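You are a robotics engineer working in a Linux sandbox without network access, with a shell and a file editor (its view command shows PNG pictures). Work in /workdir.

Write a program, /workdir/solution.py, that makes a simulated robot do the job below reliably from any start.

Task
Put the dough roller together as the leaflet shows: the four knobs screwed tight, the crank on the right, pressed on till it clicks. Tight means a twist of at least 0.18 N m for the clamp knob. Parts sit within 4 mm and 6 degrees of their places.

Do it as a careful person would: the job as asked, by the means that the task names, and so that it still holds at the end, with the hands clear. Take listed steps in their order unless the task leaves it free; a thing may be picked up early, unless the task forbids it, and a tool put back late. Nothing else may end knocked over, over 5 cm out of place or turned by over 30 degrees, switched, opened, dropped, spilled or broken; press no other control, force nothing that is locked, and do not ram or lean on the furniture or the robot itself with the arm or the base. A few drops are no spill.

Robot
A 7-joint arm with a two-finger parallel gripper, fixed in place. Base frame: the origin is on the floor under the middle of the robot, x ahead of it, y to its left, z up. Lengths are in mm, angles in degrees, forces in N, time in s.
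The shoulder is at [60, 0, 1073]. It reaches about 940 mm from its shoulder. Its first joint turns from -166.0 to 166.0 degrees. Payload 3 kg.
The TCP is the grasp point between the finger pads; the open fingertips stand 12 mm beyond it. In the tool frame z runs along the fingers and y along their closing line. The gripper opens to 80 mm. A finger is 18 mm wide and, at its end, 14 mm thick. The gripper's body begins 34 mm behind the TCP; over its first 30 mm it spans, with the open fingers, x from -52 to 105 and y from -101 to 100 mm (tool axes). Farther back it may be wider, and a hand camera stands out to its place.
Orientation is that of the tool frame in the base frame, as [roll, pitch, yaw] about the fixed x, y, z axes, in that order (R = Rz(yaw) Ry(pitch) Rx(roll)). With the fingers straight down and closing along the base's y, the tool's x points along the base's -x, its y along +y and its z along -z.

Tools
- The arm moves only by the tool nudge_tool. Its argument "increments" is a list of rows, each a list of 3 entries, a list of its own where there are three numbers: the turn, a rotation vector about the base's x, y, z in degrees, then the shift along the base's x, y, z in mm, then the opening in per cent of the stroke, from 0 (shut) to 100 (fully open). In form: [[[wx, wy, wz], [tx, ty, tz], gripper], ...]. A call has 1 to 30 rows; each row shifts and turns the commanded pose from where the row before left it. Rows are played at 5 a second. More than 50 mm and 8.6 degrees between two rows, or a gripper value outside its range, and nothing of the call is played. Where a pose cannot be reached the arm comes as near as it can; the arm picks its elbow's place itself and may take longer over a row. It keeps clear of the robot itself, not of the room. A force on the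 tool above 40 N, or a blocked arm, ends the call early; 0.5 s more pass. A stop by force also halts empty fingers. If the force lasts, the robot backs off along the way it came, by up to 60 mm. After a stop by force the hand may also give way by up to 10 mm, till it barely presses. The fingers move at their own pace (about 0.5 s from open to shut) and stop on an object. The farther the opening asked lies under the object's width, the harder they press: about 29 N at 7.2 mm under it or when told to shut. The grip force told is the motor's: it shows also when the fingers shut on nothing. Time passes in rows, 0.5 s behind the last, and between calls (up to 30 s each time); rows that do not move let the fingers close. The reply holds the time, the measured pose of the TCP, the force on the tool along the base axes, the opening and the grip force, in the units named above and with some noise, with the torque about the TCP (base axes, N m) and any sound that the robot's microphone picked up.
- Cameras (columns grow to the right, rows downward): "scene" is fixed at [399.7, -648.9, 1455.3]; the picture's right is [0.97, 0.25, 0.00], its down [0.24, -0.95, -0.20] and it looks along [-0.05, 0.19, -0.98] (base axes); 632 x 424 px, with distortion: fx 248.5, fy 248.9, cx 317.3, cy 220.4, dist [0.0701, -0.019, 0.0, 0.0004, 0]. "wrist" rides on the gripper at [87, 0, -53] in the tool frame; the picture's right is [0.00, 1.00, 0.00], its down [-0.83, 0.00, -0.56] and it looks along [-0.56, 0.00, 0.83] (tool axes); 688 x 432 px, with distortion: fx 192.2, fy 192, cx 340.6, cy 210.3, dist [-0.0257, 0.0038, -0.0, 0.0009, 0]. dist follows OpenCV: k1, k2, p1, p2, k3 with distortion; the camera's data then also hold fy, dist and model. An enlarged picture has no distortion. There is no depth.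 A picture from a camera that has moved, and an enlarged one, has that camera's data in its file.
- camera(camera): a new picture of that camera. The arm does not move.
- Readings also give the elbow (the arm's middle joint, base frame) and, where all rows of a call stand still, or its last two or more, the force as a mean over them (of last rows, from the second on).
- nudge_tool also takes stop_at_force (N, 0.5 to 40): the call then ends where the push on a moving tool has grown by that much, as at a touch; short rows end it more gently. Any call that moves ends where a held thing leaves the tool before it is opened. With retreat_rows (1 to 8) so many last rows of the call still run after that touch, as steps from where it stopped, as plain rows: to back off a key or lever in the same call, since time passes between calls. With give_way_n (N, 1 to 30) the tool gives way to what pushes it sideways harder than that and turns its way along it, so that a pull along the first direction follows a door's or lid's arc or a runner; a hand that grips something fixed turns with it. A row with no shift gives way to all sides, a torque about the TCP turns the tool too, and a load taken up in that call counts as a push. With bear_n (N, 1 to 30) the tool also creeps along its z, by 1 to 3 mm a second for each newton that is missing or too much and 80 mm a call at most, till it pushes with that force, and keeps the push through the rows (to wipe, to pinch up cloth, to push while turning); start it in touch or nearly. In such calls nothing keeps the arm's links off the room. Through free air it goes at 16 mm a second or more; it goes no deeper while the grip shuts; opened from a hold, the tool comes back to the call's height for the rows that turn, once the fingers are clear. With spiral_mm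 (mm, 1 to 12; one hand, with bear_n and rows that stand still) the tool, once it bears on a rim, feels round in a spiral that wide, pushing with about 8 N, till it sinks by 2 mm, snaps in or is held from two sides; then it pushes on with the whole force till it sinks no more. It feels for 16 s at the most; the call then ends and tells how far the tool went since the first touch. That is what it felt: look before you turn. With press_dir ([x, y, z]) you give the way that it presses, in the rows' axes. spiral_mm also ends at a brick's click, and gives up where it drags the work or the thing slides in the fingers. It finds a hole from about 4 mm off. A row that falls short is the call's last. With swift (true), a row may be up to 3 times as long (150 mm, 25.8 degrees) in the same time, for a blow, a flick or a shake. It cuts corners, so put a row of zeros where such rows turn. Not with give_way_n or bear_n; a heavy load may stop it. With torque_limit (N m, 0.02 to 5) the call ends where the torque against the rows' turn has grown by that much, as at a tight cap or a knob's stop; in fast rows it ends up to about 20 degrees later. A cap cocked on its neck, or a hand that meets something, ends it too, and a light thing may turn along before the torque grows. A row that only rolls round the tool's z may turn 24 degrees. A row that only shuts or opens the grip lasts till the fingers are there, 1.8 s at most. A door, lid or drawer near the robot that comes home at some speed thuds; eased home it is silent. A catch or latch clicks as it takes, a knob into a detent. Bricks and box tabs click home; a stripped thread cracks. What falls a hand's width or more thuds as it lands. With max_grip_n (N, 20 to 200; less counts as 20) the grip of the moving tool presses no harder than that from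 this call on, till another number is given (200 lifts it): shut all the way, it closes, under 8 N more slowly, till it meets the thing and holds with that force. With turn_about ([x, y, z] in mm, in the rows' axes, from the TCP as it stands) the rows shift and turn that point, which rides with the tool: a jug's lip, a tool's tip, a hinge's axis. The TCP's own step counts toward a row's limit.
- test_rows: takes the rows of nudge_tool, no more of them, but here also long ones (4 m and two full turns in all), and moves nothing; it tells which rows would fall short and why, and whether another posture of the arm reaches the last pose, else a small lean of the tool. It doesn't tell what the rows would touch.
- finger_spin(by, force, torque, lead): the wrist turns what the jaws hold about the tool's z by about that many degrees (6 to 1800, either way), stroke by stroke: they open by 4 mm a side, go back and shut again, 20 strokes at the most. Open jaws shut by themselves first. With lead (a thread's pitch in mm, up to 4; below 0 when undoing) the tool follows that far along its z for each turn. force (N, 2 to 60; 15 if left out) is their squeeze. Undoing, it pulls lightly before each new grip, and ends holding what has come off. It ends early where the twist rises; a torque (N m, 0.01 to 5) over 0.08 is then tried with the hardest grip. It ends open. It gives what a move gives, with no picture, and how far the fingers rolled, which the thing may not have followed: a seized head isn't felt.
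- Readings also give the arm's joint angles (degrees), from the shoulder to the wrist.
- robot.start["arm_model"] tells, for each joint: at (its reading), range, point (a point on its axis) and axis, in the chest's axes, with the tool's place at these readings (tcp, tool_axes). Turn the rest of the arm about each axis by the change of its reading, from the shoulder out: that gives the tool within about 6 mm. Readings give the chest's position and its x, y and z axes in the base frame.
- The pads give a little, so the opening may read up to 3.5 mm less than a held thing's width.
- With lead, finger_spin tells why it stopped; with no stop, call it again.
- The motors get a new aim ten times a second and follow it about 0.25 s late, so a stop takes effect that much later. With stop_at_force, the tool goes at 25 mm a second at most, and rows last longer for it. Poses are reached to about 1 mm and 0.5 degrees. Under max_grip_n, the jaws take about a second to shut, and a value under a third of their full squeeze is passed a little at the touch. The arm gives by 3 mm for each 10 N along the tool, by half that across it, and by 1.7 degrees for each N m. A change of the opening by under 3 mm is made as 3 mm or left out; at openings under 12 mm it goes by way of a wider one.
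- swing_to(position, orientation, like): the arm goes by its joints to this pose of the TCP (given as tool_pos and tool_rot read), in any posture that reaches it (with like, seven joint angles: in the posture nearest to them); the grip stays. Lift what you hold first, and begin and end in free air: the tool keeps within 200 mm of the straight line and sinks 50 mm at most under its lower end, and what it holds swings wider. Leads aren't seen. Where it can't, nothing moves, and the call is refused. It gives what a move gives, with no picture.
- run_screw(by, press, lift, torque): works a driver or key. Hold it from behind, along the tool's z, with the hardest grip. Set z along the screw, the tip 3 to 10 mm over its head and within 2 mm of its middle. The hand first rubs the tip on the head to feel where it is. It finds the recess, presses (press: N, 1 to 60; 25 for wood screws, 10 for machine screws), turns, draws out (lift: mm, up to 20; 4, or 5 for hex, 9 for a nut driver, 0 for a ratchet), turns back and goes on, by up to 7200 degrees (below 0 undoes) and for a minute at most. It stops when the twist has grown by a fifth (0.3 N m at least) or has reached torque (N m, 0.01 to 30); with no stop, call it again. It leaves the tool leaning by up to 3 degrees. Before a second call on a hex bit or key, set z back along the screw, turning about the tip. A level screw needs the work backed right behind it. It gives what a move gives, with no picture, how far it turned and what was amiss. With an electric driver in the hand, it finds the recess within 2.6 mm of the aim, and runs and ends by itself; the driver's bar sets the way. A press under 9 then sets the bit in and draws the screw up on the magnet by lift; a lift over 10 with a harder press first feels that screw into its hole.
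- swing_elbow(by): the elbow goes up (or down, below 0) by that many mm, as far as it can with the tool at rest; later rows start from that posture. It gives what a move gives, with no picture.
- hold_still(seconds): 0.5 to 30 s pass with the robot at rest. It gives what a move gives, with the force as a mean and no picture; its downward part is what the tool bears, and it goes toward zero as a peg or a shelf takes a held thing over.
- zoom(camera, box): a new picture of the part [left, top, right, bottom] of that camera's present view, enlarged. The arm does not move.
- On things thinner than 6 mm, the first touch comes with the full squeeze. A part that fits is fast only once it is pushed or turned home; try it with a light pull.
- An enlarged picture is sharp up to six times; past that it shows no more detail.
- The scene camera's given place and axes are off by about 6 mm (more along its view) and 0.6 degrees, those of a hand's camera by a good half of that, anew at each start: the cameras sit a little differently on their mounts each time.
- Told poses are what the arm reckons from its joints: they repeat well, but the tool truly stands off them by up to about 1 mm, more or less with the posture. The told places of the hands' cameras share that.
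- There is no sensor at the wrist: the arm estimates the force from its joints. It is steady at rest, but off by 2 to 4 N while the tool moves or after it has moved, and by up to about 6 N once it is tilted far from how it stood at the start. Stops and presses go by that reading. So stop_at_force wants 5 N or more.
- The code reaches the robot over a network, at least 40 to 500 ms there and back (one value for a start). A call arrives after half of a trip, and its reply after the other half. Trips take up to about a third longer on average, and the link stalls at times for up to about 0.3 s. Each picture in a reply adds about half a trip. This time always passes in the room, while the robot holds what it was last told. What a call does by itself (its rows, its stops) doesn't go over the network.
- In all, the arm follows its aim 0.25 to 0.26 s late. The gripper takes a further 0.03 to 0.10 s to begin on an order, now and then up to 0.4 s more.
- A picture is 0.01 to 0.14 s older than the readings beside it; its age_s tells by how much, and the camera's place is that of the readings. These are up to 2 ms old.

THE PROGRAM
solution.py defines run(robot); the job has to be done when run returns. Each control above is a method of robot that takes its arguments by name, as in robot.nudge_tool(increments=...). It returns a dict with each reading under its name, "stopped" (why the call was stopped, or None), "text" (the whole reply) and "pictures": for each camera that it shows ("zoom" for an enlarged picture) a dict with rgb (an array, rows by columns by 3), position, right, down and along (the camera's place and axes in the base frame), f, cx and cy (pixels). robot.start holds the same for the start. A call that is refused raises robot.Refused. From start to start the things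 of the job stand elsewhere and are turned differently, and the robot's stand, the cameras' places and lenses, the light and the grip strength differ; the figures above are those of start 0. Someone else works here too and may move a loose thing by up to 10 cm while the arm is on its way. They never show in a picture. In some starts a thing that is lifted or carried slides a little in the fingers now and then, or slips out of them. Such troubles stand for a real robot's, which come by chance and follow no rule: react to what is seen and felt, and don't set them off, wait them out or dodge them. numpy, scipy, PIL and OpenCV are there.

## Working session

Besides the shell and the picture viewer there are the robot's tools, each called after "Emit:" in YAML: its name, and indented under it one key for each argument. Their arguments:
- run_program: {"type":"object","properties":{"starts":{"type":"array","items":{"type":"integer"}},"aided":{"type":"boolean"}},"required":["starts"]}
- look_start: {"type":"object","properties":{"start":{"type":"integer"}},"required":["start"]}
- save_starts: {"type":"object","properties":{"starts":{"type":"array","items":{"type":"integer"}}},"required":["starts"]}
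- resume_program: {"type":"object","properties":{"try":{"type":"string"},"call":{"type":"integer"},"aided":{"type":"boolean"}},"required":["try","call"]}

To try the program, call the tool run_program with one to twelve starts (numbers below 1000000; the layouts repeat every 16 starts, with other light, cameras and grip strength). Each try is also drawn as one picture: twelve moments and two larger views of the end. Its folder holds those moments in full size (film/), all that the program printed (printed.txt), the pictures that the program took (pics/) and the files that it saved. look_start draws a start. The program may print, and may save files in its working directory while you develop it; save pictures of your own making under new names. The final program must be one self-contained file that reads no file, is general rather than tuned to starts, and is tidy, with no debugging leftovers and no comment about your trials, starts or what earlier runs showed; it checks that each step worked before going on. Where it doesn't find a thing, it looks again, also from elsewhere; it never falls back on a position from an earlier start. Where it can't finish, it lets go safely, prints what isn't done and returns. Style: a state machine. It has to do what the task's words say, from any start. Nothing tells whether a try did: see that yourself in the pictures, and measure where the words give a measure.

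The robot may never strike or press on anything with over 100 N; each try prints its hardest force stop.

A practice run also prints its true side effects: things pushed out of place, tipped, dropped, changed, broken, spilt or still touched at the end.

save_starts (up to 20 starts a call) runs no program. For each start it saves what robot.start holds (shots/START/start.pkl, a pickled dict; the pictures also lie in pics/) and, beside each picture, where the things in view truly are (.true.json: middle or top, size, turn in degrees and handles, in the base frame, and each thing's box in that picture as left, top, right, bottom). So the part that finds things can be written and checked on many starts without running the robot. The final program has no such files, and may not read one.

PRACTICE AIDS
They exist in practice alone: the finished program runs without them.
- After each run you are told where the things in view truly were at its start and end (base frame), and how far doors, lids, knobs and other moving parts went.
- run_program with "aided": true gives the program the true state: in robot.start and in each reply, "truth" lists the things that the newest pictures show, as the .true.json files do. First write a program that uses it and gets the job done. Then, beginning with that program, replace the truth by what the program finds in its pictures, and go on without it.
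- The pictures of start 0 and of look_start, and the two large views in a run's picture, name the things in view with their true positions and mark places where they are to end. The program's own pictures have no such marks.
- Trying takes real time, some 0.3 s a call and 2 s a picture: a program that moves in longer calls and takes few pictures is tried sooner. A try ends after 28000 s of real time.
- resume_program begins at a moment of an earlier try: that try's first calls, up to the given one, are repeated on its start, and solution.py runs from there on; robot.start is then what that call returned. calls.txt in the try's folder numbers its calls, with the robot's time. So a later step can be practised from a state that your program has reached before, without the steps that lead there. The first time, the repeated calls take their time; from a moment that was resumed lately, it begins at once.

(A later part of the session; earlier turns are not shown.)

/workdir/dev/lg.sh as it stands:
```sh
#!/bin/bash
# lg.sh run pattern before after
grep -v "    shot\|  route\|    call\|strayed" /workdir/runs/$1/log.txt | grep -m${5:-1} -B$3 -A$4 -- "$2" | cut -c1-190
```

Emit:
run_program:
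  starts: [21,24,26,27,28,29,30,31]
  aided: true

```text
start 21: the program ran to its end; ended at 1370 s after 589 calls; force stops 0; side effects: none; picture: runs/032_start21/film.png
truly, at the start (base frame, mm): roller frame middle [620.0, -30.0, 812.0], turned -97.0 degrees; drive roller middle [595.0, 193.0, 768.0], turned -82.0 degrees; plain roller middle [574.0, 271.0, 768.0], turned -82.0 degrees; tall bearing block middle [697.0, -266.0, 769.0], turned -95.0 degrees; top bearing block middle [556.0, -296.0, 758.0], turned -82.0 degrees; tall bearing block middle [658.0, -377.0, 769.0], turned 33.0 degrees; top bearing block middle [618.0, -267.0, 758.0], turned -176.0 degrees; clamp knob middle [509.0, -350.0, 758.0], turned 3.0 degrees; clamp knob middle [515.0, -440.0, 758.0], turned -90.0 degrees; clamp knob middle [573.0, -386.0, 758.0], turned -90.0 degrees; clamp knob middle [625.0, -454.0, 758.0], turned 33.0 degrees; crank middle [720.0, -443.0, 756.0], turned -121.0 degrees; parts board middle [610.0, -360.0, 751.0], turned -90.0 degrees
truly, at the end (base frame, mm): roller frame middle [619.0, -30.0, 812.0], turned -97.0 degrees; drive roller middle [618.0, -38.0, 815.0], turned -7.0 degrees; plain roller middle [618.0, -31.0, 857.0], turned 173.0 degrees; tall bearing block middle [608.0, -118.0, 836.0], turned -97.0 degrees; top bearing block middle [629.0, 57.0, 867.0], turned -97.0 degrees; tall bearing block middle [629.0, 57.0, 836.0], turned -97.0 degrees; top bearing block middle [608.0, -118.0, 867.0], turned -97.0 degrees; clamp knob middle [635.0, -121.0, 887.0], turned 0.0 degrees; clamp knob middle [581.0, -115.0, 887.0], turned -63.0 degrees; clamp knob middle [602.0, 60.0, 887.0], turned -48.0 degrees; clamp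 knob middle [656.0, 54.0, 887.0], turned -65.0 degrees; crank middle [606.0, -168.0, 788.0], turned -7.0 degrees; leaflet middle [978.0, -88.0, 873.0], turned -90.0 degrees; roller cradle middle [590.0, 233.0, 747.0], turned -82.0 degrees
Setback: the crank didn't go in
Setback: the crank didn't go in
Setback: the crank didn't go in
Setback: the crank didn't go in
Setback: the crank didn't go in
solution.py:1810: UserWarning: Gimbal lock detected. Setting third angle to zero since it is not possible to uniquely determine all angles.
  log("  grasp", cost, self.grasp.grip.tool, self.grasp.grip.width, self.grasp.opening)  # dbg
The dough roller is assembled.
cpu 94 wall 1929

start 24: the program ran to its end; ended at 1470 s after 534 calls; force stops 0; side effects: none; picture: runs/032_start24/film.png
truly, at the start (base frame, mm): roller frame middle [127.0, 584.0, 812.0], turned 164.0 degrees; drive roller middle [-100.0, 591.0, 768.0], turned -12.0 degrees; plain roller middle [-180.0, 599.0, 768.0], turned -12.0 degrees; tall bearing block middle [485.0, 716.0, 769.0], turned -155.0 degrees; top bearing block middle [377.0, 496.0, 758.0], turned -166.0 degrees; tall bearing block middle [372.0, 676.0, 769.0], turned -65.0 degrees; top bearing block middle [412.0, 581.0, 758.0], turned 63.0 degrees; clamp knob middle [481.0, 505.0, 758.0], turned -2.0 degrees; clamp knob middle [535.0, 504.0, 758.0], turned -2.0 degrees; clamp knob middle [490.0, 607.0, 758.0], turned 81.0 degrees; clamp knob middle [537.0, 562.0, 758.0], turned -2.0 degrees; crank middle [551.0, 675.0, 755.0], turned -100.0 degrees; roller cradle middle [-140.0, 600.0, 747.0], turned -12.0 degrees
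truly, at the end (base frame, mm): roller frame middle [127.0, 584.0, 812.0], turned 164.0 degrees; drive roller middle [120.0, 585.0, 815.0], turned -106.0 degrees; plain roller middle [127.0, 583.0, 857.0], turned -106.0 degrees; tall bearing block middle [212.0, 560.0, 836.0], turned -16.0 degrees; top bearing block middle [42.0, 607.0, 867.0], turned 164.0 degrees; tall bearing block middle [42.0, 607.0, 836.0], turned -16.0 degrees; top bearing block middle [212.0, 559.0, 867.0], turned -16.0 degrees; clamp knob middle [35.0, 581.0, 887.0], turned -14.0 degrees; clamp knob middle [219.0, 586.0, 887.0], turned 176.0 degrees; clamp knob middle [205.0, 534.0, 887.0], turned 94.0 degrees; clamp knob middle [50.0, 633.0, 887.0], turned -178.0 degrees; crank middle [-6.0, 618.0, 788.0], turned -106.0 degrees; leaflet middle [222.0, 993.0, 873.0], turned -1.0 degrees; roller cradle middle [-140.0, 600.0, 747.0], turned -12.0 degrees
truly, parts that move: kitchen light switch slides from 0 (shut) to 4 (open) mm: -0 at the start, -0 to -0 on the way, -0 at the end
Setback: the crank has slipped out of the fingers
The dough roller is assembled.
cpu 103 wall 2066

start 26: the program ran to its end; ended at 1312 s after 494 calls; force stops 0; side effects: none; picture: runs/032_start26/film.png
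truly, at the start (base frame, mm): roller frame middle [347.0, 467.0, 812.0], turned -50.0 degrees; drive roller middle [177.0, 647.0, 768.0], turned -54.0 degrees; plain roller middle [123.0, 706.0, 768.0], turned -54.0 degrees; tall bearing block middle [567.0, 317.0, 769.0], turned -22.0 degrees; top bearing block middle [445.0, 262.0, 758.0], turned -45.0 degrees; tall bearing block middle [609.0, 390.0, 761.0], turned 56.0 degrees; top bearing block middle [464.0, 228.0, 758.0], turned 142.0 degrees; clamp knob middle [481.0, 170.0, 758.0], turned -49.0 degrees; clamp knob middle [534.0, 124.0, 758.0], turned -45.0 degrees; clamp knob middle [588.0, 245.0, 758.0], turned 126.0 degrees; clamp knob middle [661.0, 181.0, 750.0], turned -45.0 degrees; crank middle [638.0, 235.0, 784.0], turned 45.0 degrees; roller cradle middle [154.0, 680.0, 747.0], turned -54.0 degrees
truly, at the end (base frame, mm): roller frame middle [347.0, 466.0, 812.0], turned -51.0 degrees; drive roller middle [351.0, 460.0, 815.0], turned -141.0 degrees; plain roller middle [346.0, 467.0, 857.0], turned 39.0 degrees; tall bearing block middle [403.0, 398.0, 836.0], turned -51.0 degrees; top bearing block middle [403.0, 398.0, 867.0], turned -51.0 degrees; tall bearing block middle [291.0, 534.0, 836.0], turned 129.0 degrees; top bearing block middle [291.0, 534.0, 867.0], turned -51.0 degrees; clamp knob middle [423.0, 415.0, 887.0], turned 137.0 degrees; clamp knob middle [312.0, 551.0, 887.0], turned 163.0 degrees; clamp knob middle [270.0, 517.0, 887.0], turned -86.0 degrees; clamp knob middle [382.0, 381.0, 887.0], turned -137.0 degrees; crank middle [431.0, 357.0, 788.0], turned -141.0 degrees; leaflet middle [600.0, 746.0, 873.0], turned -35.0 degrees; roller cradle middle [154.0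, 680.0, 747.0], turned -54.0 degrees
truly, parts that move: kitchen light switch slides from 0 (shut) to 4 (open) mm: -0 at the start, -0 to -0 on the way, -0 at the end
The dough roller is assembled.
cpu 105 wall 1903

start 27: the program ran to its end; ended at 1375 s after 504 calls; force stops 1, the hardest at 40 N; side effects: none; picture: runs/032_start27/film.png
truly, at the start (base frame, mm): roller frame middle [242.0, 550.0, 812.0], turned 20.0 degrees; drive roller middle [101.0, 817.0, 768.0], turned -29.0 degrees; plain roller middle [27.0, 847.0, 768.0], turned -29.0 degrees; tall bearing block middle [476.0, 515.0, 769.0], turned -9.0 degrees; top bearing block middle [375.0, 403.0, 758.0], turned -45.0 degrees; tall bearing block middle [498.0, 449.0, 769.0], turned -45.0 degrees; top bearing block middle [448.0, 383.0, 758.0], turned 83.0 degrees; clamp knob middle [425.0, 303.0, 758.0], turned -45.0 degrees; clamp knob middle [483.0, 288.0, 758.0], turned 127.0 degrees; clamp knob middle [524.0, 404.0, 758.0], turned -19.0 degrees; clamp knob middle [594.0, 328.0, 750.0], turned -145.0 degrees; crank middle [613.0, 411.0, 759.0], turned 131.0 degrees
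truly, at the end (base frame, mm): roller frame middle [242.0, 550.0, 812.0], turned 20.0 degrees; drive roller middle [249.0, 553.0, 815.0], turned 110.0 degrees; plain roller middle [241.0, 550.0, 857.0], turned 109.0 degrees; tall bearing block middle [325.0, 580.0, 836.0], turned 20.0 degrees; top bearing block middle [158.0, 521.0, 867.0], turned 19.0 degrees; tall bearing block middle [158.0, 521.0, 836.0], turned -161.0 degrees; top bearing block middle [324.0, 579.0, 867.0], turned -160.0 degrees; clamp knob middle [150.0, 546.0, 887.0], turned -36.0 degrees; clamp knob middle [316.0, 605.0, 887.0], turned -63.0 degrees; clamp knob middle [334.0, 554.0, 887.0], turned 88.0 degrees; clamp knob middle [168.0, 495.0, 887.0], turned 96.0 degrees; crank middle [371.0, 599.0, 788.0], turned 110.0 degrees; leaflet middle [573.0, 827.0, 873.0], turned -51.0 degrees; roller cradle middle [66.0, 837.0, 747.0], turned -29.0 degrees
solution.py:1810: UserWarning: Gimbal lock detected. Setting third angle to zero since it is not possible to uniquely determine all angles.
  log("  grasp", cost, self.grasp.grip.tool, self.grasp.grip.width, self.grasp.opening)  # dbg
The dough roller is assembled.
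cpu 89 wall 1917

start 28: the program ran to its end; ended at 1325 s after 526 calls; force stops 0; side effects: none; picture: runs/032_start28/film.png
truly, at the start (base frame, mm): roller frame middle [383.0, 530.0, 812.0], turned -34.0 degrees; drive roller middle [231.0, 684.0, 768.0], turned -41.0 degrees; plain roller middle [165.0, 730.0, 768.0], turned -41.0 degrees; tall bearing block middle [684.0, 457.0, 761.0], turned 41.0 degrees; top bearing block middle [493.0, 282.0, 758.0], turned -38.0 degrees; tall bearing block middle [675.0, 364.0, 769.0], turned -100.0 degrees; top bearing block middle [602.0, 430.0, 758.0], turned -66.0 degrees; clamp knob middle [583.0, 263.0, 758.0], turned -35.0 degrees; clamp knob middle [651.0, 175.0, 750.0], turned -7.0 degrees; clamp knob middle [576.0, 326.0, 758.0], turned 83.0 degrees; clamp knob middle [650.0, 252.0, 758.0], turned 43.0 degrees; crank middle [745.0, 281.0, 756.0], turned -117.0 degrees
truly, at the end (base frame, mm): roller frame middle [382.0, 530.0, 812.0], turned -35.0 degrees; drive roller middle [389.0, 526.0, 815.0], turned 55.0 degrees; plain roller middle [382.0, 531.0, 857.0], turned 55.0 degrees; tall bearing block middle [455.0, 480.0, 836.0], turned -35.0 degrees; top bearing block middle [310.0, 580.0, 867.0], turned 145.0 degrees; tall bearing block middle [309.0, 580.0, 836.0], turned 145.0 degrees; top bearing block middle [455.0, 480.0, 867.0], turned -35.0 degrees; clamp knob middle [325.0, 602.0, 887.0], turned -13.0 degrees; clamp knob middle [295.0, 558.0, 887.0], turned -18.0 degrees; clamp knob middle [470.0, 502.0, 887.0], turned 152.0 degrees; clamp knob middle [439.0, 458.0, 887.0], turned -171.0 degrees; crank middle [496.0, 452.0, 788.0], turned -125.0 degrees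; leaflet middle [574.0, 888.0, 873.0], turned -44.0 degrees; roller cradle middle [201.0, 711.0, 747.0], turned -41.0 degrees
truly, parts that move: kitchen light switch slides from 0 (shut) to 4 (open) mm: -0 at the start, -0 to -0 on the way, -0 at the end
The dough roller is assembled.
cpu 95 wall 2026

start 29: the program ran to its end; ended at 1186 s after 505 calls; force stops 1, the hardest at 40 N; side effects: none; picture: runs/032_start29/film.png
truly, at the start (base frame, mm): roller frame middle [22.0, 550.0, 812.0], turned 19.0 degrees; drive roller middle [-218.0, 567.0, 768.0], turned 10.0 degrees; plain roller middle [-295.0, 544.0, 768.0], turned 10.0 degrees; tall bearing block middle [333.0, 589.0, 769.0], turned -116.0 degrees; top bearing block middle [280.0, 500.0, 758.0], turned 0.0 degrees; tall bearing block middle [368.0, 677.0, 769.0], turned 140.0 degrees; top bearing block middle [331.0, 448.0, 758.0], turned 7.0 degrees; clamp knob middle [412.0, 461.0, 758.0], turned 70.0 degrees; clamp knob middle [474.0, 454.0, 751.0], turned 132.0 degrees; clamp knob middle [335.0, 518.0, 758.0], turned -79.0 degrees; clamp knob middle [455.0, 530.0, 758.0], turned 110.0 degrees; crank middle [461.0, 604.0, 755.0], turned -76.0 degrees; parts board middle [360.0, 560.0, 751.0], turned 0.0 degrees
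truly, at the end (base frame, mm): roller frame middle [23.0, 549.0, 812.0], turned 18.0 degrees; drive roller middle [31.0, 551.0, 815.0], turned 108.0 degrees; plain roller middle [24.0, 549.0, 857.0], turned -72.0 degrees; tall bearing block middle [107.0, 576.0, 836.0], turned 18.0 degrees; top bearing block middle [106.0, 576.0, 867.0], turned 19.0 degrees; tall bearing block middle [-60.0, 522.0, 836.0], turned 18.0 degrees; top bearing block middle [-61.0, 522.0, 867.0], turned 18.0 degrees; clamp knob middle [-69.0, 547.0, 887.0], turned 161.0 degrees; clamp knob middle [98.0, 602.0, 887.0], turned 10.0 degrees; clamp knob middle [115.0, 551.0, 887.0], turned -116.0 degrees; clamp knob middle [-52.0, 496.0, 887.0], turned -97.0 degrees; crank middle [153.0, 596.0, 788.0], turned 108.0 degrees; leaflet middle [106.0, 929.0, 873.0], turned -3.0 degrees; roller cradle middle [-258.0, 561.0, 747.0], turned 10.0 degrees
The dough roller is assembled.
cpu 92 wall 1779

start 30: the program ran to its end; ended at 1328 s after 570 calls; force stops 2, the hardest at 40 N; side effects: none; picture: runs/032_start30/film.png
truly, at the start (base frame, mm): roller frame middle [292.0, 405.0, 812.0], turned -44.0 degrees; drive roller middle [161.0, 588.0, 768.0], turned -64.0 degrees; plain roller middle [118.0, 656.0, 768.0], turned -64.0 degrees; tall bearing block middle [530.0, 276.0, 769.0], turned -45.0 degrees; top bearing block middle [637.0, 303.0, 750.0], turned 71.0 degrees; tall bearing block middle [569.0, 237.0, 769.0], turned -45.0 degrees; top bearing block middle [435.0, 199.0, 758.0], turned 126.0 degrees; clamp knob middle [496.0, 91.0, 758.0], turned -45.0 degrees; clamp knob middle [534.0, 53.0, 758.0], turned -45.0 degrees; clamp knob middle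 [537.0, 132.0, 758.0], turned -45.0 degrees; clamp knob middle [608.0, 69.0, 750.0], turned 65.0 degrees; crank middle [614.0, 150.0, 759.0], turned -76.0 degrees; roller cradle middle [144.0, 625.0, 747.0], turned -64.0 degrees
truly, at the end (base frame, mm): roller frame middle [292.0, 404.0, 812.0], turned -44.0 degrees; drive roller middle [297.0, 399.0, 815.0], turned 46.0 degrees; plain roller middle [291.0, 405.0, 857.0], turned 46.0 degrees; tall bearing block middle [355.0, 343.0, 836.0], turned 136.0 degrees; top bearing block middle [355.0, 343.0, 867.0], turned -44.0 degrees; tall bearing block middle [228.0, 466.0, 836.0], turned 136.0 degrees; top bearing block middle [229.0, 466.0, 867.0], turned -44.0 degrees; clamp knob middle [247.0, 485.0, 887.0], turned -87.0 degrees; clamp knob middle [210.0, 446.0, 887.0], turned 22.0 degrees; clamp knob middle [374.0, 362.0, 887.0], turned 35.0 degrees; clamp knob middle [336.0, 324.0, 887.0], turned 77.0 degrees; crank middle [393.0, 311.0, 788.0], turned 46.0 degrees; leaflet middle [631.0, 630.0, 873.0], turned -44.0 degrees; roller cradle middle [144.0, 625.0, 747.0], turned -64.0 degrees
Setback: the tall block has slipped out of the fingers
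Setback: the top block isn't home
Setback: the top block isn't home
Setback: the knob has moved
The dough roller is assembled.
cpu 104 wall 1868

start 31: the program ran to its end; ended at 1308 s after 524 calls; force stops 0; side effects: none; picture: runs/032_start31/film.png
truly, at the start (base frame, mm): roller frame middle [362.0, 421.0, 812.0], turned -28.0 degrees; drive roller middle [202.0, 636.0, 768.0], turned -44.0 degrees; plain roller middle [138.0, 684.0, 768.0], turned -44.0 degrees; tall bearing block middle [592.0, 335.0, 769.0], turned -70.0 degrees; top bearing block middle [498.0, 265.0, 758.0], turned -124.0 degrees; tall bearing block middle [704.0, 307.0, 748.0], turned -126.0 degrees; top bearing block middle [520.0, 187.0, 758.0], turned -45.0 degrees; clamp knob middle [531.0, 127.0, 758.0], turned -45.0 degrees; clamp knob middle [569.0, 88.0, 758.0], turned -45.0 degrees; clamp knob middle [572.0, 168.0, 758.0], turned -45.0 degrees; clamp knob middle [626.0, 145.0, 758.0], turned 12.0 degrees; crank middle [747.0, 205.0, 752.0], turned 88.0 degrees; roller cradle middle [173.0, 664.0, 747.0], turned -44.0 degrees
truly, at the end (base frame, mm): roller frame middle [361.0, 420.0, 812.0], turned -29.0 degrees; drive roller middle [369.0, 417.0, 815.0], turned 61.0 degrees; plain roller middle [361.0, 420.0, 857.0], turned -119.0 degrees; tall bearing block middle [285.0, 462.0, 836.0], turned -29.0 degrees; top bearing block middle [438.0, 378.0, 867.0], turned -28.0 degrees; tall bearing block middle [439.0, 378.0, 836.0], turned 151.0 degrees; top bearing block middle [284.0, 462.0, 867.0], turned -29.0 degrees; clamp knob middle [426.0, 354.0, 887.0], turned -111.0 degrees; clamp knob middle [452.0, 402.0, 887.0], turned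 124.0 degrees; clamp knob middle [271.0, 438.0, 887.0], turned 145.0 degrees; clamp knob middle [297.0, 486.0, 887.0], turned 12.0 degrees; crank middle [485.0, 358.0, 788.0], turned 62.0 degrees; leaflet middle [621.0, 721.0, 873.0], turned -34.0 degrees; roller cradle middle [174.0, 664.0, 747.0], turned -44.0 degrees
Setback: the knob has moved
solution.py:1810: UserWarning: Gimbal lock detected. Setting third angle to zero since it is not possible to uniquely determine all angles.
  log("  grasp", cost, self.grasp.grip.tool, self.grasp.grip.width, self.grasp.opening)  # dbg
Setback: the crank didn't go in
The dough roller is assembled.
cpu 104 wall 1972
```

```bash
cd /workdir && for r in 27 29 30; do echo == $r; grep -v "    shot\|  route\|    call\|strayed" runs/032_start$r/log.txt | grep -B4 -A3 "STOP" | cut -c1-520; done
```

```text
== 27
  frame s0.84/m251/n1 (0.91 -1.09 -0.16) err(-0.3 0.6 0.6)
STATE align 707.30 cpu 71 wall 999
  in hand s0.59/m16/n1 s0.59/m16/n1 moved (-0.32 0.26 0.20 -0.03 0.04 0.32) w 25.10 err(0.2 -1.5 0.5)
STATE start_thread 714.20 cpu 72 wall 1009
  STOP nudge_tool {'increments': [[[-3.848095520591774e-18, 1.8080084761523413e-17, -5.955013586739549e-17], [0.009572193172232346, 0.029825401342876035, -0.9749998614768884], 0.0], [[-3.848095520591774e-18, 1.8080084761523413e-17, -5.955013586739549e-17], [0.009572193172232346, 0.029825401342876035, -0.9749998614768 t: 718.0 | tool_pos: [334.7, 555.4, 901.4] | tool_rot: [-179.9, 2.2, 41.9] | contact_force: [0.0, 0.6, -1.9] | wrist_torque: [0.07, 0.08, 0.22] | gripper_width: 25.1 | grip_force: 39.9 | joint angles: 
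  pressed 0.64 (0.00 0.00 0.00) (0.00 0.60 -1.90) stopped in row 5: the force on the tool passed its limit at 40 N (the readings are from after the stop); the commanded pose is now the measured one
  turned 0.44 (-0.96 0.20 -0.20) (-2.50 1.30 -4.00)
  pulled 0.10 (0.50 1.50 -12.30)
== 29
  frame s0.82/m219/n1 (0.48 -0.53 0.01) err(-0.3 -0.6 1.0)
STATE align 593.80 cpu 73 wall 856
  in hand s0.49/m5/n1 s0.49/m5/n1 moved (-0.30 0.20 0.23 -0.07 0.07 0.50) w 23.60 err(-0.0 -1.5 0.6)
STATE start_thread 598.60 cpu 74 wall 863
  STOP nudge_tool {'increments': [[[5.9440085353910395e-18, 3.0145790780443355e-18, -9.128932507553684e-17], [-0.08352419603693662, -0.015375932617246235, -0.9750000728543853], 0.0], [[5.9440085353910395e-18, 3.0145790780443355e-18, -9.128932507553684e-17], [-0.08352419603693662, -0.015375932617246235, -0.97500007285 t: 602.2 | tool_pos: [115.2, 551.7, 902.0] | tool_rot: [179.8, -0.4, 55.5] | contact_force: [2.4, -2.8, 0.4] | wrist_torque: [0.09, 0.08, 0.02] | gripper_width: 23.5 | grip_force: 32.9 | joint angles: 
  pressed -0.62 (0.00 0.00 0.00) (2.40 -2.80 0.40) stopped in row 7: the force on the tool passed its limit at 40 N (the readings are from after the stop); the commanded pose is now the measured one
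  turned -0.82 (-1.62 0.82 -0.20) (-2.70 0.60 -1.70)
  pulled 0.00 (0.40 1.80 -10.50)
== 30
  lowered 16.71 (-0.70 1.20 -0.20) stopped in row 6: the force on the tool changed by as much as was asked; the commanded pose now lies on the row's line, as far along as the tool got
    feel (0.00 0.00 0.00) (-0.45 -0.06 1.30) (-2.60 0.00 4.30)
    feel (-0.66 -0.30 0.00) (-0.45 0.04 1.30) (-2.50 0.00 4.10)
    feel (0.34 -0.98 0.00) (-0.25 -0.16 1.30) (-3.40 1.80 4.20)
  STOP nudge_tool {'increments': [[[0.0, 0.0, 0.0], [0.9203221597704783, 0.8442661291540503, 0.0], 0.0]]} t: 392.8 | tool_pos: [226.7, 469.8, 903.5] | tool_rot: [180.0, 0.0, 45.8] | contact_force: [-0.8, 0.5, 0.1] | wrist_torque: [-0.05, -0.49, 0.25] | gripper_width: 0.0 | grip_force: 0.0 | joint angles: [50.1, 7.6, 20.1, 137.5, -4.4, 35.4, -152.2] | elbow: [115.1, 108.9, 1376.0] | joints allow a turn about the tool's z of: [270.0, -60.0] | chest position: [0.2, -0.0, 1073.0] | chest axes: [[1.0, 0.0, 0.0], [0.0, 1
    feel (0.45 0.34 1.60) (0.45 0.34 1.60) (-0.80 0.50 0.10)
STATE check 395.40 cpu 67 wall 560
  frame s0.00/m-0/n0 (-0.28 -0.54 -0.01) err(0.1 -0.0 -0.1)
--
STATE press 401.90 cpu 67 wall 566
  lowered 16.01 (-0.70 1.20 0.60) stopped in row 6: the force on the tool changed by as much as was asked; the commanded pose now lies on the row's line, as far along as the tool got
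    feel (0.00 0.00 0.00) (-0.35 0.14 0.70) (-1.60 1.20 0.00)
    feel (-0.66 -0.30 0.00) (-0.75 -0.16 0.20) (-1.50 2.00 0.50)
  STOP nudge_tool {'increments': [[[0.0, 0.0, 0.0], [0.0, 0.0, -4.868910867624739], 0.0], [[0.0, 0.0, 0.0], [0.0, 0.0, -4.868910867624739], 0.0], [[0.0, 0.0, 0.0], [0.0, 0.0, -4.868910867624739], 0.0], [[0.0, 0.0, 0.0], [0.0, 0.0, 0.0], 0.0]], 'stop_at_force': 11.0} t: 413.5 | tool_pos: [225.1, 469.7, 889.2] | tool_rot: [179.9, -0.1, 45.9] | contact_force: [-0.5, 2.2, 1.7] | wrist_torque: [-0.38, -0.16, 0.1] | gripper_width: 0.0 | grip_force: 0.0 | joint angles: [52.4, 9.4, 17.8, 137.8, -5.5, 33.3, -151.3] | elbow:
  lowered 2.41 (-0.50 2.20 1.70) stopped in row 4: the force on the tool passed its limit at 40 N (the readings are from after the stop); the commanded pose is now the measured one
STATE check 415.10 cpu 67 wall 577
  frame s0.95/m290/n1 (-0.20 -0.25 0.02) err(0.2 0.2 -0.1)
```

```bash
cd /workdir && grep -v "    shot\|  route\|    call" runs/032_start21/log.txt | grep -A200 "seen crank" | tail -n 95 | cut -c1-200
```

```text
  seen crank [764.5 -438.1 755.0 | 90.1 -3.4 -121.6] s0.80/m269/n2 0.93 err(-0.3 0.8 0.6)
  grasp 2.42 [56.0 7.0 42.4 | 90.0 0.0 0.0] 56.30 76.30
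STATE pick 1191.30 cpu 82 wall 1725
  last look s0.77/m119/n1 (0.65 0.27) err(-0.3 0.8 0.6) (-36.30 64.10 2.40 52.90 -6.20 62.90 -90.80)
  strayed (0.08 0.28 0.48) 0.13
  gripped (-0.25 -0.45 -0.00) 57.50 of 56.30
STATE lift 1202.70 cpu 82 wall 1731
STATE carry 1205.70 cpu 82 wall 1734
  in hand s0.82/m113/n1 s0.82/m113/n1 moved (-0.16 0.14 -0.43 0.14 -0.14 0.06) w 57.50 err(0.4 0.9 1.1)
  insertion 0.21 [103.0 0.0 74.5 | 90.0 15.0 90.0] 0 [657.0 -180.7 807.0 | 179.9 14.9 -6.7]
  frame s0.72/m119/n1 (-0.50 -0.27 0.01) err(-0.7 -0.2 0.4)
STATE align 1210.40 cpu 82 wall 1740
  in hand s0.86/m123/n1 s0.86/m127/n1 moved (0.81 -0.10 3.76 0.45 4.32 0.22) w 57.50 err(0.6 -0.3 0.8)
  in hand s0.87/m127/n1 s0.87/m127/n1 moved (0.23 0.01 -0.15 -0.09 -0.17 0.16) w 57.50 err(0.8 0.1 0.7)
STATE insert 1216.60 cpu 83 wall 1748
  strayed (-0.36 0.08 -0.08) 0.24
  entered -1.86 (0.30 -2.10 -2.30) stopped in row 7: the force on the tool changed by as much as was asked; the commanded pose now lies on the row's line, as far along as the tool got
SETBACK the crank didn't go in
STATE recover 1223.00 cpu 83 wall 1756
STATE carry 1225.60 cpu 83 wall 1758
  in hand s0.87/m128/n1 s0.87/m129/n1 moved (0.21 0.05 -0.09 0.02 0.13 -0.12) w 57.50 err(0.6 0.0 0.7)
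  insertion 0.33 [103.0 0.0 74.5 | 90.0 15.0 90.0] 0 [656.0 -180.6 806.8 | 179.6 19.1 -6.5]
  frame s0.70/m115/n1 (0.13 -0.09 0.01) err(-0.6 -0.2 0.4)
STATE align 1229.70 cpu 84 wall 1764
  in hand s0.86/m125/n1 s0.87/m126/n1 moved (-0.04 -0.02 0.09 0.01 0.03 0.08) w 57.50 err(0.7 0.0 0.5)
STATE insert 1234.20 cpu 85 wall 1769
  strayed (0.19 -0.48 0.24) 0.35
  entered -2.11 (-0.70 -3.20 -3.90) stopped in row 6: the force on the tool changed by as much as was asked; the commanded pose now lies on the row's line, as far along as the tool got
SETBACK the crank didn't go in
STATE recover 1240.50 cpu 85 wall 1778
STATE carry 1243.00 cpu 85 wall 1780
  in hand s0.87/m129/n1 s0.88/m129/n1 moved (0.01 0.03 -0.08 -0.02 -0.04 -0.08) w 57.50 err(1.1 0.2 0.6)
  insertion 0.33 [103.0 0.0 74.5 | 90.0 15.0 90.0] 0 [656.2 -180.7 806.8 | 179.6 19.1 -6.5]
  frame s0.71/m117/n1 (0.09 -0.05 -0.01) err(-0.5 -0.3 0.4)
STATE align 1247.00 cpu 85 wall 1786
  in hand s0.86/m125/n1 s0.86/m125/n1 moved (0.01 -0.03 0.06 0.06 0.08 0.08) w 57.50 err(1.0 0.1 0.5)
STATE insert 1251.60 cpu 86 wall 1791
  strayed (0.53 -0.03 0.13) 0.28
  entered -1.72 (-0.30 -1.70 -2.20) stopped in row 7: the force on the tool changed by as much as was asked; the commanded pose now lies on the row's line, as far along as the tool got
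SETBACK the crank didn't go in
STATE recover 1258.00 cpu 86 wall 1800
STATE carry 1260.40 cpu 86 wall 1803
  in hand s0.87/m128/n1 s0.87/m128/n1 moved (-0.01 0.02 -0.04 -0.03 -0.07 -0.05) w 57.50 err(0.8 -0.1 1.1)
  insertion 0.33 [103.0 0.0 74.5 | 90.0 15.0 90.0] 0 [656.3 -180.7 806.8 | 179.6 19.1 -6.5]
  frame s0.72/m122/n1 (-0.21 -0.13 0.01) err(-0.7 -0.4 0.4)
STATE align 1264.50 cpu 86 wall 1808
  in hand s0.87/m126/n1 s0.87/m127/n1 moved (0.00 -0.02 0.06 0.00 0.05 0.05) w 57.50 err(1.0 0.2 0.7)
STATE insert 1269.20 cpu 87 wall 1814
  strayed (-0.42 0.06 0.44) 0.20
  entered -2.14 (-0.10 -2.00 -3.70) stopped in row 6: the force on the tool changed by as much as was asked; the commanded pose now lies on the row's line, as far along as the tool got
SETBACK the crank didn't go in
STATE recover 1275.40 cpu 87 wall 1823
STATE carry 1278.00 cpu 87 wall 1825
  in hand s0.88/m130/n1 s0.88/m130/n1 moved (-0.01 0.01 -0.09 0.01 -0.06 -0.08) w 57.50 err(0.9 0.2 0.5)
  insertion 0.33 [103.0 0.0 74.5 | 90.0 15.0 90.0] 0 [656.1 -180.9 806.8 | 179.5 19.1 -6.5]
  frame s0.70/m113/n1 (0.06 0.11 -0.01) err(-0.7 -0.3 0.4)
STATE align 1282.10 cpu 88 wall 1831
  in hand s0.87/m126/n1 s0.87/m127/n1 moved (-0.01 -0.02 0.07 -0.02 -0.01 0.09) w 57.50 err(0.3 0.2 1.4)
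STATE insert 1286.60 cpu 88 wall 1837
  strayed (-0.27 -0.34 0.46) 0.31
  entered -2.85 (-0.90 -3.20 -0.90) stopped in row 7: the force on the tool changed by as much as was asked; the commanded pose now lies on the row's line, as far along as the tool got
SETBACK the crank didn't go in
STATE recover 1293.30 cpu 88 wall 1847
STATE put_down 1295.70 cpu 88 wall 1849
  in hand s0.86/m123/n1 s0.86/m124/n1 moved (-0.79 0.05 0.49 0.38 0.01 -0.02) w 57.50 err(1.0 0.6 -0.2)
STATE next_step 1313.20 cpu 89 wall 1868
STATE choose 1313.20 cpu 89 wall 1868
  seen crank [554.4 -365.8 760.3 | 89.9 2.3 147.0] s0.77/m229/n2 0.95 err(0.4 1.1 0.3)
  grasp 1.67 [56.0 6.0 40.0 | 90.0 90.0 0.0] 20 27
STATE pick 1319.30 cpu 90 wall 1874
  last look s0.91/m183/n1 (0.34 0.84) err(0.4 1.1 0.3) (-32.00 23.60 -0.80 127.60 1.00 26.70 -90.50)
  strayed (-0.30 -0.10 0.06) 0.31
  gripped (0.14 -0.09 -0.12) 19.00 of 20
STATE lift 1331.60 cpu 91 wall 1882
STATE carry 1334.60 cpu 91 wall 1885
  in hand s0.93/m161/n1 s0.93/m163/n1 moved (0.03 0.02 -0.55 -0.39 0.32 -0.19) w 19.00 err(-0.0 1.0 1.0)
  insertion 0.65 [103.0 0.0 74.5 | 90.0 0.0 90.0] 0 [656.9 -179.0 820.3 | -179.6 0.3 83.0]
  frame s0.00/m-0/n0 (-0.37 0.60 -0.00) err(-1.0 0.3 0.4)
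STATE align 1341.10 cpu 91 wall 1893
  in hand s0.86/m112/n1 s0.87/m115/n1 moved (-0.42 -0.26 0.46 -0.48 -1.03 -0.51) w 19.00 err(-0.4 0.3 1.2)
STATE insert 1345.30 cpu 92 wall 1898
  strayed (-0.16 -0.18 -0.21) 0.15
  entered -7.84 (-1.10 -1.80 -2.40) None
STATE click_on 1348.80 cpu 92 wall 1902
  push 4.46 1.32 None False
  push 2.50 2.26 None False
  push 0.32 1.92 None False
  HEARD heard: snap
  push -1.54 1.68 None True
STATE release 1353.60 cpu 92 wall 1912
STATE check 1357.90 cpu 92 wall 1918
  frame s0.80/m120/n2 (0.12 0.77 -0.07) err(-0.5 0.5 0.4)
  examined crank s0.82/m191/n2 (-0.83 0.54 -0.50) 0.73 err(0.3 0.4 0.1)
STATE next_step 1364.50 cpu 94 wall 1926
STATE finish 1364.50 cpu 94 wall 1926
```

```bash
cd /workdir && dev/lg.sh 032_start30 "SETBACK the top block" 32 22; echo; dev/lg.sh 032_start31 "SETBACK the crank" 12 22; grep -n -A1 "STATE insert 1216" runs/032_start21/log.txt
```

```text
  frame s0.87/m105/n1 (0.26 -0.25 0.02) err(0.3 0.1 -0.1)
STATE align 308.90 cpu 60 wall 452
  in hand s0.80/m180/n1 s0.80/m180/n1 moved (0.01 0.01 -0.04 -0.00 0.02 -0.06) w 39.50 err(-0.0 0.2 -0.2)
STATE insert 313.30 cpu 60 wall 458
  entered -7.97 (0.70 0.50 -2.90) None
  down 0.43 (-1.40 -0.10 1.10) None
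STATE release 318.30 cpu 60 wall 463
STATE check 322.50 cpu 60 wall 467
  frame s0.95/m946/n2 (-0.01 0.46 -0.01) err(0.3 0.5 -0.1)
  examined plain roller s0.84/m625/n2 (0.07 -0.10 0.18) 0.46 err(0.3 -0.6 -0.4)
STATE next_step 327.90 cpu 61 wall 473
STATE choose 327.90 cpu 61 wall 473
  seen top block [434.6 198.5 758.2 | -0.2 -0.7 125.3] s0.95/m320/n2 0.94 err(-0.4 -0.5 0.2)
  seen knob [495.3 90.4 757.7 | 0.2 -0.2 14.0] s0.91/m64/n1 0.93 err(-0.7 -0.6 -0.3)
  grasp 1.81 [0.0 0.0 9.0 | 180.0 0.0 90.0] 16 36
STATE pick 335.70 cpu 65 wall 484
  last look s0.99/m162/n1 (0.47 0.59) err(-0.4 -0.5 0.2) (31.80 8.60 -3.70 151.70 3.80 19.80 -10.90)
  gripped (0.81 0.32 -0.31) 16.00 of 16
STATE lift 352.30 cpu 65 wall 496
STATE carry 355.30 cpu 65 wall 501
  in hand s0.97/m126/n1 s0.96/m126/n1 moved (-0.66 0.31 0.27 0.06 -0.09 0.07) w 16.00 err(0.1 0.7 -0.6)
  insertion 1.20 [-88.0 0.0 126.5 | 0.0 0.0 0.0] 18 [229.8 468.0 876.0 | 179.9 -0.1 46.1]
  frame s0.88/m223/n1 (0.41 -0.51 0.04) err(0.7 0.0 -0.1)
STATE align 362.80 cpu 66 wall 517
  in hand s0.98/m129/n1 s0.98/m131/n1 moved (-0.08 0.04 0.03 0.06 -0.05 -0.08) w 16.00 err(-0.6 -0.7 -0.4)
STATE slide_on 367.80 cpu 66 wall 526
  entered -3.81 (0.30 0.30 -1.10) None
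  lowered 0.09 (2.20 0.10 -2.00) None
STATE release 372.20 cpu 66 wall 533
STATE check 376.40 cpu 66 wall 536
  frame s0.82/m253/n2 (-0.32 0.47 -0.07) err(0.4 0.5 -0.1)
  examined top block s0.95/m366/n2 (-0.02 0.80 15.07) 0.20 err(-0.3 0.3 0.5)
SETBACK the top block isn't home
STATE press 382.60 cpu 67 wall 542
  lowered 16.71 (-0.70 1.20 -0.20) stopped in row 6: the force on the tool changed by as much as was asked; the commanded pose now lies on the row's line, as far along as the tool got
    feel (0.00 0.00 0.00) (-0.45 -0.06 1.30) (-2.60 0.00 4.30)
    feel (-0.66 -0.30 0.00) (-0.45 0.04 1.30) (-2.50 0.00 4.10)
    feel (0.34 -0.98 0.00) (-0.25 -0.16 1.30) (-3.40 1.80 4.20)
  STOP nudge_tool {'increments': [[[0.0, 0.0, 0.0], [0.9203221597704783, 0.8442661291540503, 0.0], 0.0]]} t: 392.8 | tool_pos: [226.7, 469.8, 903.5] | tool_rot: [180.0, 0.0, 45.8] | contact_
    feel (0.45 0.34 1.60) (0.45 0.34 1.60) (-0.80 0.50 0.10)
STATE check 395.40 cpu 67 wall 560
  frame s0.00/m-0/n0 (-0.28 -0.54 -0.01) err(0.1 -0.0 -0.1)
  examined top block s0.94/m349/n2 (-0.40 0.30 14.67) 0.24 err(0.0 0.2 0.1)
SETBACK the top block isn't home
STATE press 401.90 cpu 67 wall 566
  lowered 16.01 (-0.70 1.20 0.60) stopped in row 6: the force on the tool changed by as much as was asked; the commanded pose now lies on the row's line, as far along as the tool got
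    feel (0.00 0.00 0.00) (-0.35 0.14 0.70) (-1.60 1.20 0.00)
    feel (-0.66 -0.30 0.00) (-0.75 -0.16 0.20) (-1.50 2.00 0.50)
  STOP nudge_tool {'increments': [[[0.0, 0.0, 0.0], [0.0, 0.0, -4.868910867624739], 0.0], [[0.0, 0.0, 0.0], [0.0, 0.0, -4.868910867624739], 0.0], [[0.0, 0.0, 0.0], [0.0, 0.0, -4.868910867624
  lowered 2.41 (-0.50 2.20 1.70) stopped in row 4: the force on the tool passed its limit at 40 N (the readings are from after the stop); the commanded pose is now the measured one
STATE check 415.10 cpu 67 wall 577
  frame s0.95/m290/n1 (-0.20 -0.25 0.02) err(0.2 0.2 -0.1)
  examined top block s0.92/m246/n2 (-0.15 0.50 1.65) 0.92 err(0.1 -0.1 1.0)
STATE next_step 422.60 cpu 68 wall 583
STATE choose 422.60 cpu 68 wall 583

STATE pick 1238.00 cpu 99 wall 1885
  last look s0.87/m172/n1 (0.34 1.37) err(-0.0 0.3 -0.4) (20.60 64.60 -1.40 50.60 -1.90 78.20 21.30)
  gripped (0.45 0.53 -0.15) 19.10 of 20
STATE lift 1252.30 cpu 99 wall 1895
STATE carry 1255.40 cpu 99 wall 1898
  in hand s0.90/m160/n1 s0.90/m161/n1 moved (0.31 0.30 -1.33 1.09 -0.82 0.19) w 19.10 err(0.4 0.0 -0.3)
  insertion 0.52 [103.0 0.0 74.5 | 90.0 0.0 90.0] 0 [508.8 404.7 819.7 | -166.1 -0.8 151.5]
  frame s0.00/m-0/n0 (-0.33 0.19 -0.06) err(-0.0 0.3 -0.1)
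STATE align 1259.40 cpu 99 wall 1904
  in hand s0.80/m107/n1 s0.81/m109/n1 moved (-0.14 0.01 -0.00 0.25 -0.35 0.09) w 19.10 err(0.5 0.5 0.5)
STATE insert 1263.90 cpu 100 wall 1910
  entered -3.44 (2.40 -0.20 -0.30) stopped in row 7: the force on the tool changed by as much as was asked; the commanded pose now lies on the row's line, as far along as the tool got
SETBACK the crank didn't go in
STATE recover 1270.70 cpu 100 wall 1920
STATE carry 1273.30 cpu 100 wall 1923
  in hand s0.86/m138/n1 s0.86/m138/n1 moved (-0.46 -0.21 -0.08 -0.06 0.10 -0.51) w 19.10 err(0.3 0.6 0.2)
  insertion 0.51 [103.0 0.0 74.5 | 90.0 0.0 90.0] 0 [508.6 404.6 819.7 | -166.3 -1.0 151.0]
  frame s0.00/m-0/n0 (-0.33 0.07 -0.05) err(-0.0 0.2 -0.1)
STATE align 1277.40 cpu 101 wall 1929
  in hand s0.81/m110/n1 s0.81/m110/n1 moved (-0.01 -0.01 0.00 0.03 0.00 -0.02) w 19.10 err(0.5 0.0 0.0)
STATE insert 1281.90 cpu 101 wall 1935
  entered -7.84 (0.20 0.60 1.10) None
STATE click_on 1285.30 cpu 101 wall 1940
  push 4.73 1.76 None False
  push 2.13 0.64 None False
  push 1.06 1.65 None False
  HEARD heard: snap
  push -0.53 4.21 None True
STATE release 1291.10 cpu 101 wall 1955
STATE check 1295.50 cpu 101 wall 1961
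  frame s0.80/m57/n1 (-0.18 0.23 -0.04) err(0.1 0.3 -0.1)
  examined crank s0.85/m198/n2 (-0.41 0.42 -0.47) 0.32 err(0.2 0.1 -0.5)
STATE next_step 1302.30 cpu 104 wall 1969
STATE finish 1302.30 cpu 104 wall 1969
568:STATE insert 1216.60 cpu 83 wall 1748
569-    call 475
```

```bash
cd /workdir && ls runs/032_start30 | grep -v "^s[0-9]"; grep -rho "passed its limit at [0-9]* N" runs/*/ --include=*.txt | sort | uniq -c; grep -h "STOP" runs/032_start2[79]/log.txt | sed 's/.*} t:/t:/' | cut -c1-900; grep -c "STATE start_thread" runs/032*/log.txt; grep -h "  pressed" runs/032*/log.txt | cut -c1-110
```

```text
calls.txt
film
film.png
log.txt
pics
printed.txt
solution.py
states.pkl
     10 passed its limit at 40 N
      1 passed its limit at 49 N
  STOP nudge_tool {'increments': [[[-3.848095520591774e-18, 1.8080084761523413e-17, -5.955013586739549e-17], [0.009572193172232346, 0.029825401342876035, -0.9749998614768884], 0.0], [[-3.848095520591774e-18, 1.8080084761523413e-17, -5.955013586739549e-17], [0.009572193172232346, 0.029825401342876035, -0.9749998614768 t: 718.0 | tool_pos: [334.7, 555.4, 901.4] | tool_rot: [-179.9, 2.2, 41.9] | contact_force: [0.0, 0.6, -1.9] | wrist_torque: [0.07, 0.08, 0.22] | gripper_width: 25.1 | grip_force: 39.9 | joint angles: [49.7, 25.9, 14.7, 109.8, -7.5, 47.4, -153.6] | elbow: [179.9, 174.1, 1322.1] | joints allow a turn about the tool's z of: [310.0, -80.0] | chest position: [0.0, 0.2, 1072.9] | chest axes: [[1.0, 0.0, -0.0001], [0.0, 1.0, 0.0], [0.0001, 0.0, 1.0]] | stops so far: 1, the hardest at 40 N | stopped in row 5: the force on the tool passed its limit at 40 N (the readings are from aft
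  STOP nudge_tool {'increments': [[[5.9440085353910395e-18, 3.0145790780443355e-18, -9.128932507553684e-17], [-0.08352419603693662, -0.015375932617246235, -0.9750000728543853], 0.0], [[5.9440085353910395e-18, 3.0145790780443355e-18, -9.128932507553684e-17], [-0.08352419603693662, -0.015375932617246235, -0.97500007285 t: 602.2 | tool_pos: [115.2, 551.7, 902.0] | tool_rot: [179.8, -0.4, 55.5] | contact_force: [2.4, -2.8, 0.4] | wrist_torque: [0.09, 0.08, 0.02] | gripper_width: 23.5 | grip_force: 32.9 | joint angles: [80.1, 15.1, 4.3, 126.3, -2.4, 38.5, -149.4] | elbow: [82.1, 160.0, 1357.0] | joints allow a turn about the tool's z of: [280.0, -60.0] | chest position: [0.0, -0.1, 1073.0] | chest axes: [[1.0, 0.0, 0.0], [0.0, 1.0, 0.0001], [0.0, -0.0001, 1.0]] | stops so far: 1, the hardest at 40 N | stopped in row 7: the force on the tool passed its limit at 40 N (the readings are from afte
runs/032_start21/log.txt:4
runs/032_start24/log.txt:4
runs/032_start26/log.txt:4
runs/032_start27/log.txt:4
runs/032_start28/log.txt:4
runs/032_start29/log.txt:4
runs/032_start30/log.txt:4
runs/032_start31/log.txt:4
  pressed -0.70 (-0.36 -0.28 2.30) (-1.50 -0.80 4.30) None
  pressed -0.65 (0.53 0.23 2.35) (-3.00 -2.30 3.30) None
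  pressed -0.45 (0.25 -0.74 2.55) (-3.70 -0.50 4.00) None
  pressed -0.73 (0.27 0.63 2.27) (-1.20 1.40 2.30) None
  pressed -0.52 (0.06 0.32 2.48) (-0.90 -0.80 5.90) None
  pressed -0.53 (0.10 0.34 2.47) (-1.80 -0.80 5.30) None
  pressed 0.27 (-0.31 0.27 3.27) (-4.40 -2.80 7.20) None
  pressed -0.54 (-0.02 0.06 2.46) (-2.10 0.50 4.40) None
  pressed -0.55 (-0.26 -0.15 2.45) (-1.80 -1.30 6.70) None
  pressed -0.81 (0.55 0.18 2.19) (0.00 -1.60 6.50) None
  pressed -0.90 (-0.14 0.38 2.10) (-1.30 -1.00 6.40) None
  pressed -1.04 (0.24 -0.09 1.96) (-1.90 -1.80 7.70) None
  pressed 0.11 (-0.46 -0.66 3.11) (-1.00 -1.60 5.10) None
  pressed 0.64 (0.00 0.00 0.00) (0.00 0.60 -1.90) stopped in row 5: the force on the tool passed its limit at 
  pressed -0.14 (-0.41 0.47 2.86) (-0.70 2.40 4.90) None
  pressed -0.24 (-0.50 0.53 2.76) (-0.30 -0.90 6.30) None
  pressed -0.96 (-0.28 0.62 2.04) (0.50 -1.90 5.20) None
  pressed -0.69 (-0.39 0.11 2.31) (0.70 -2.70 5.70) None
  pressed -0.61 (0.25 0.29 2.39) (-1.50 -1.90 4.30) None
  pressed -0.82 (-0.18 -0.00 2.18) (0.10 -1.50 5.00) None
  pressed -0.49 (0.12 -0.53 2.51) (-0.80 -0.70 4.70) None
  pressed -0.62 (0.00 0.00 0.00) (2.40 -2.80 0.40) stopped in row 7: the force on the tool passed its limit at
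  pressed -0.84 (1.10 -0.52 2.16) (3.50 -6.20 7.00) None
  pressed -1.15 (-0.06 -0.05 1.85) (2.20 -2.30 5.70) None
  pressed -0.45 (0.22 0.51 2.55) (0.30 1.30 5.10) None
  pressed -0.30 (0.21 -0.22 2.70) (0.20 -0.70 6.00) None
  pressed -0.60 (-0.21 -0.68 2.40) (-2.10 -5.20 5.70) None
  pressed -0.35 (0.09 0.22 2.65) (-0.80 0.30 6.10) None
  pressed -0.46 (-0.32 -0.16 2.54) (-4.10 -4.00 9.40) None
  pressed -0.51 (-0.01 -0.80 2.49) (-2.10 -1.40 5.60) None
  pressed -0.41 (0.01 0.16 2.59) (-2.30 -1.00 6.60) None
  pressed -0.55 (0.03 0.60 2.45) (-0.80 0.10 6.30) None
```

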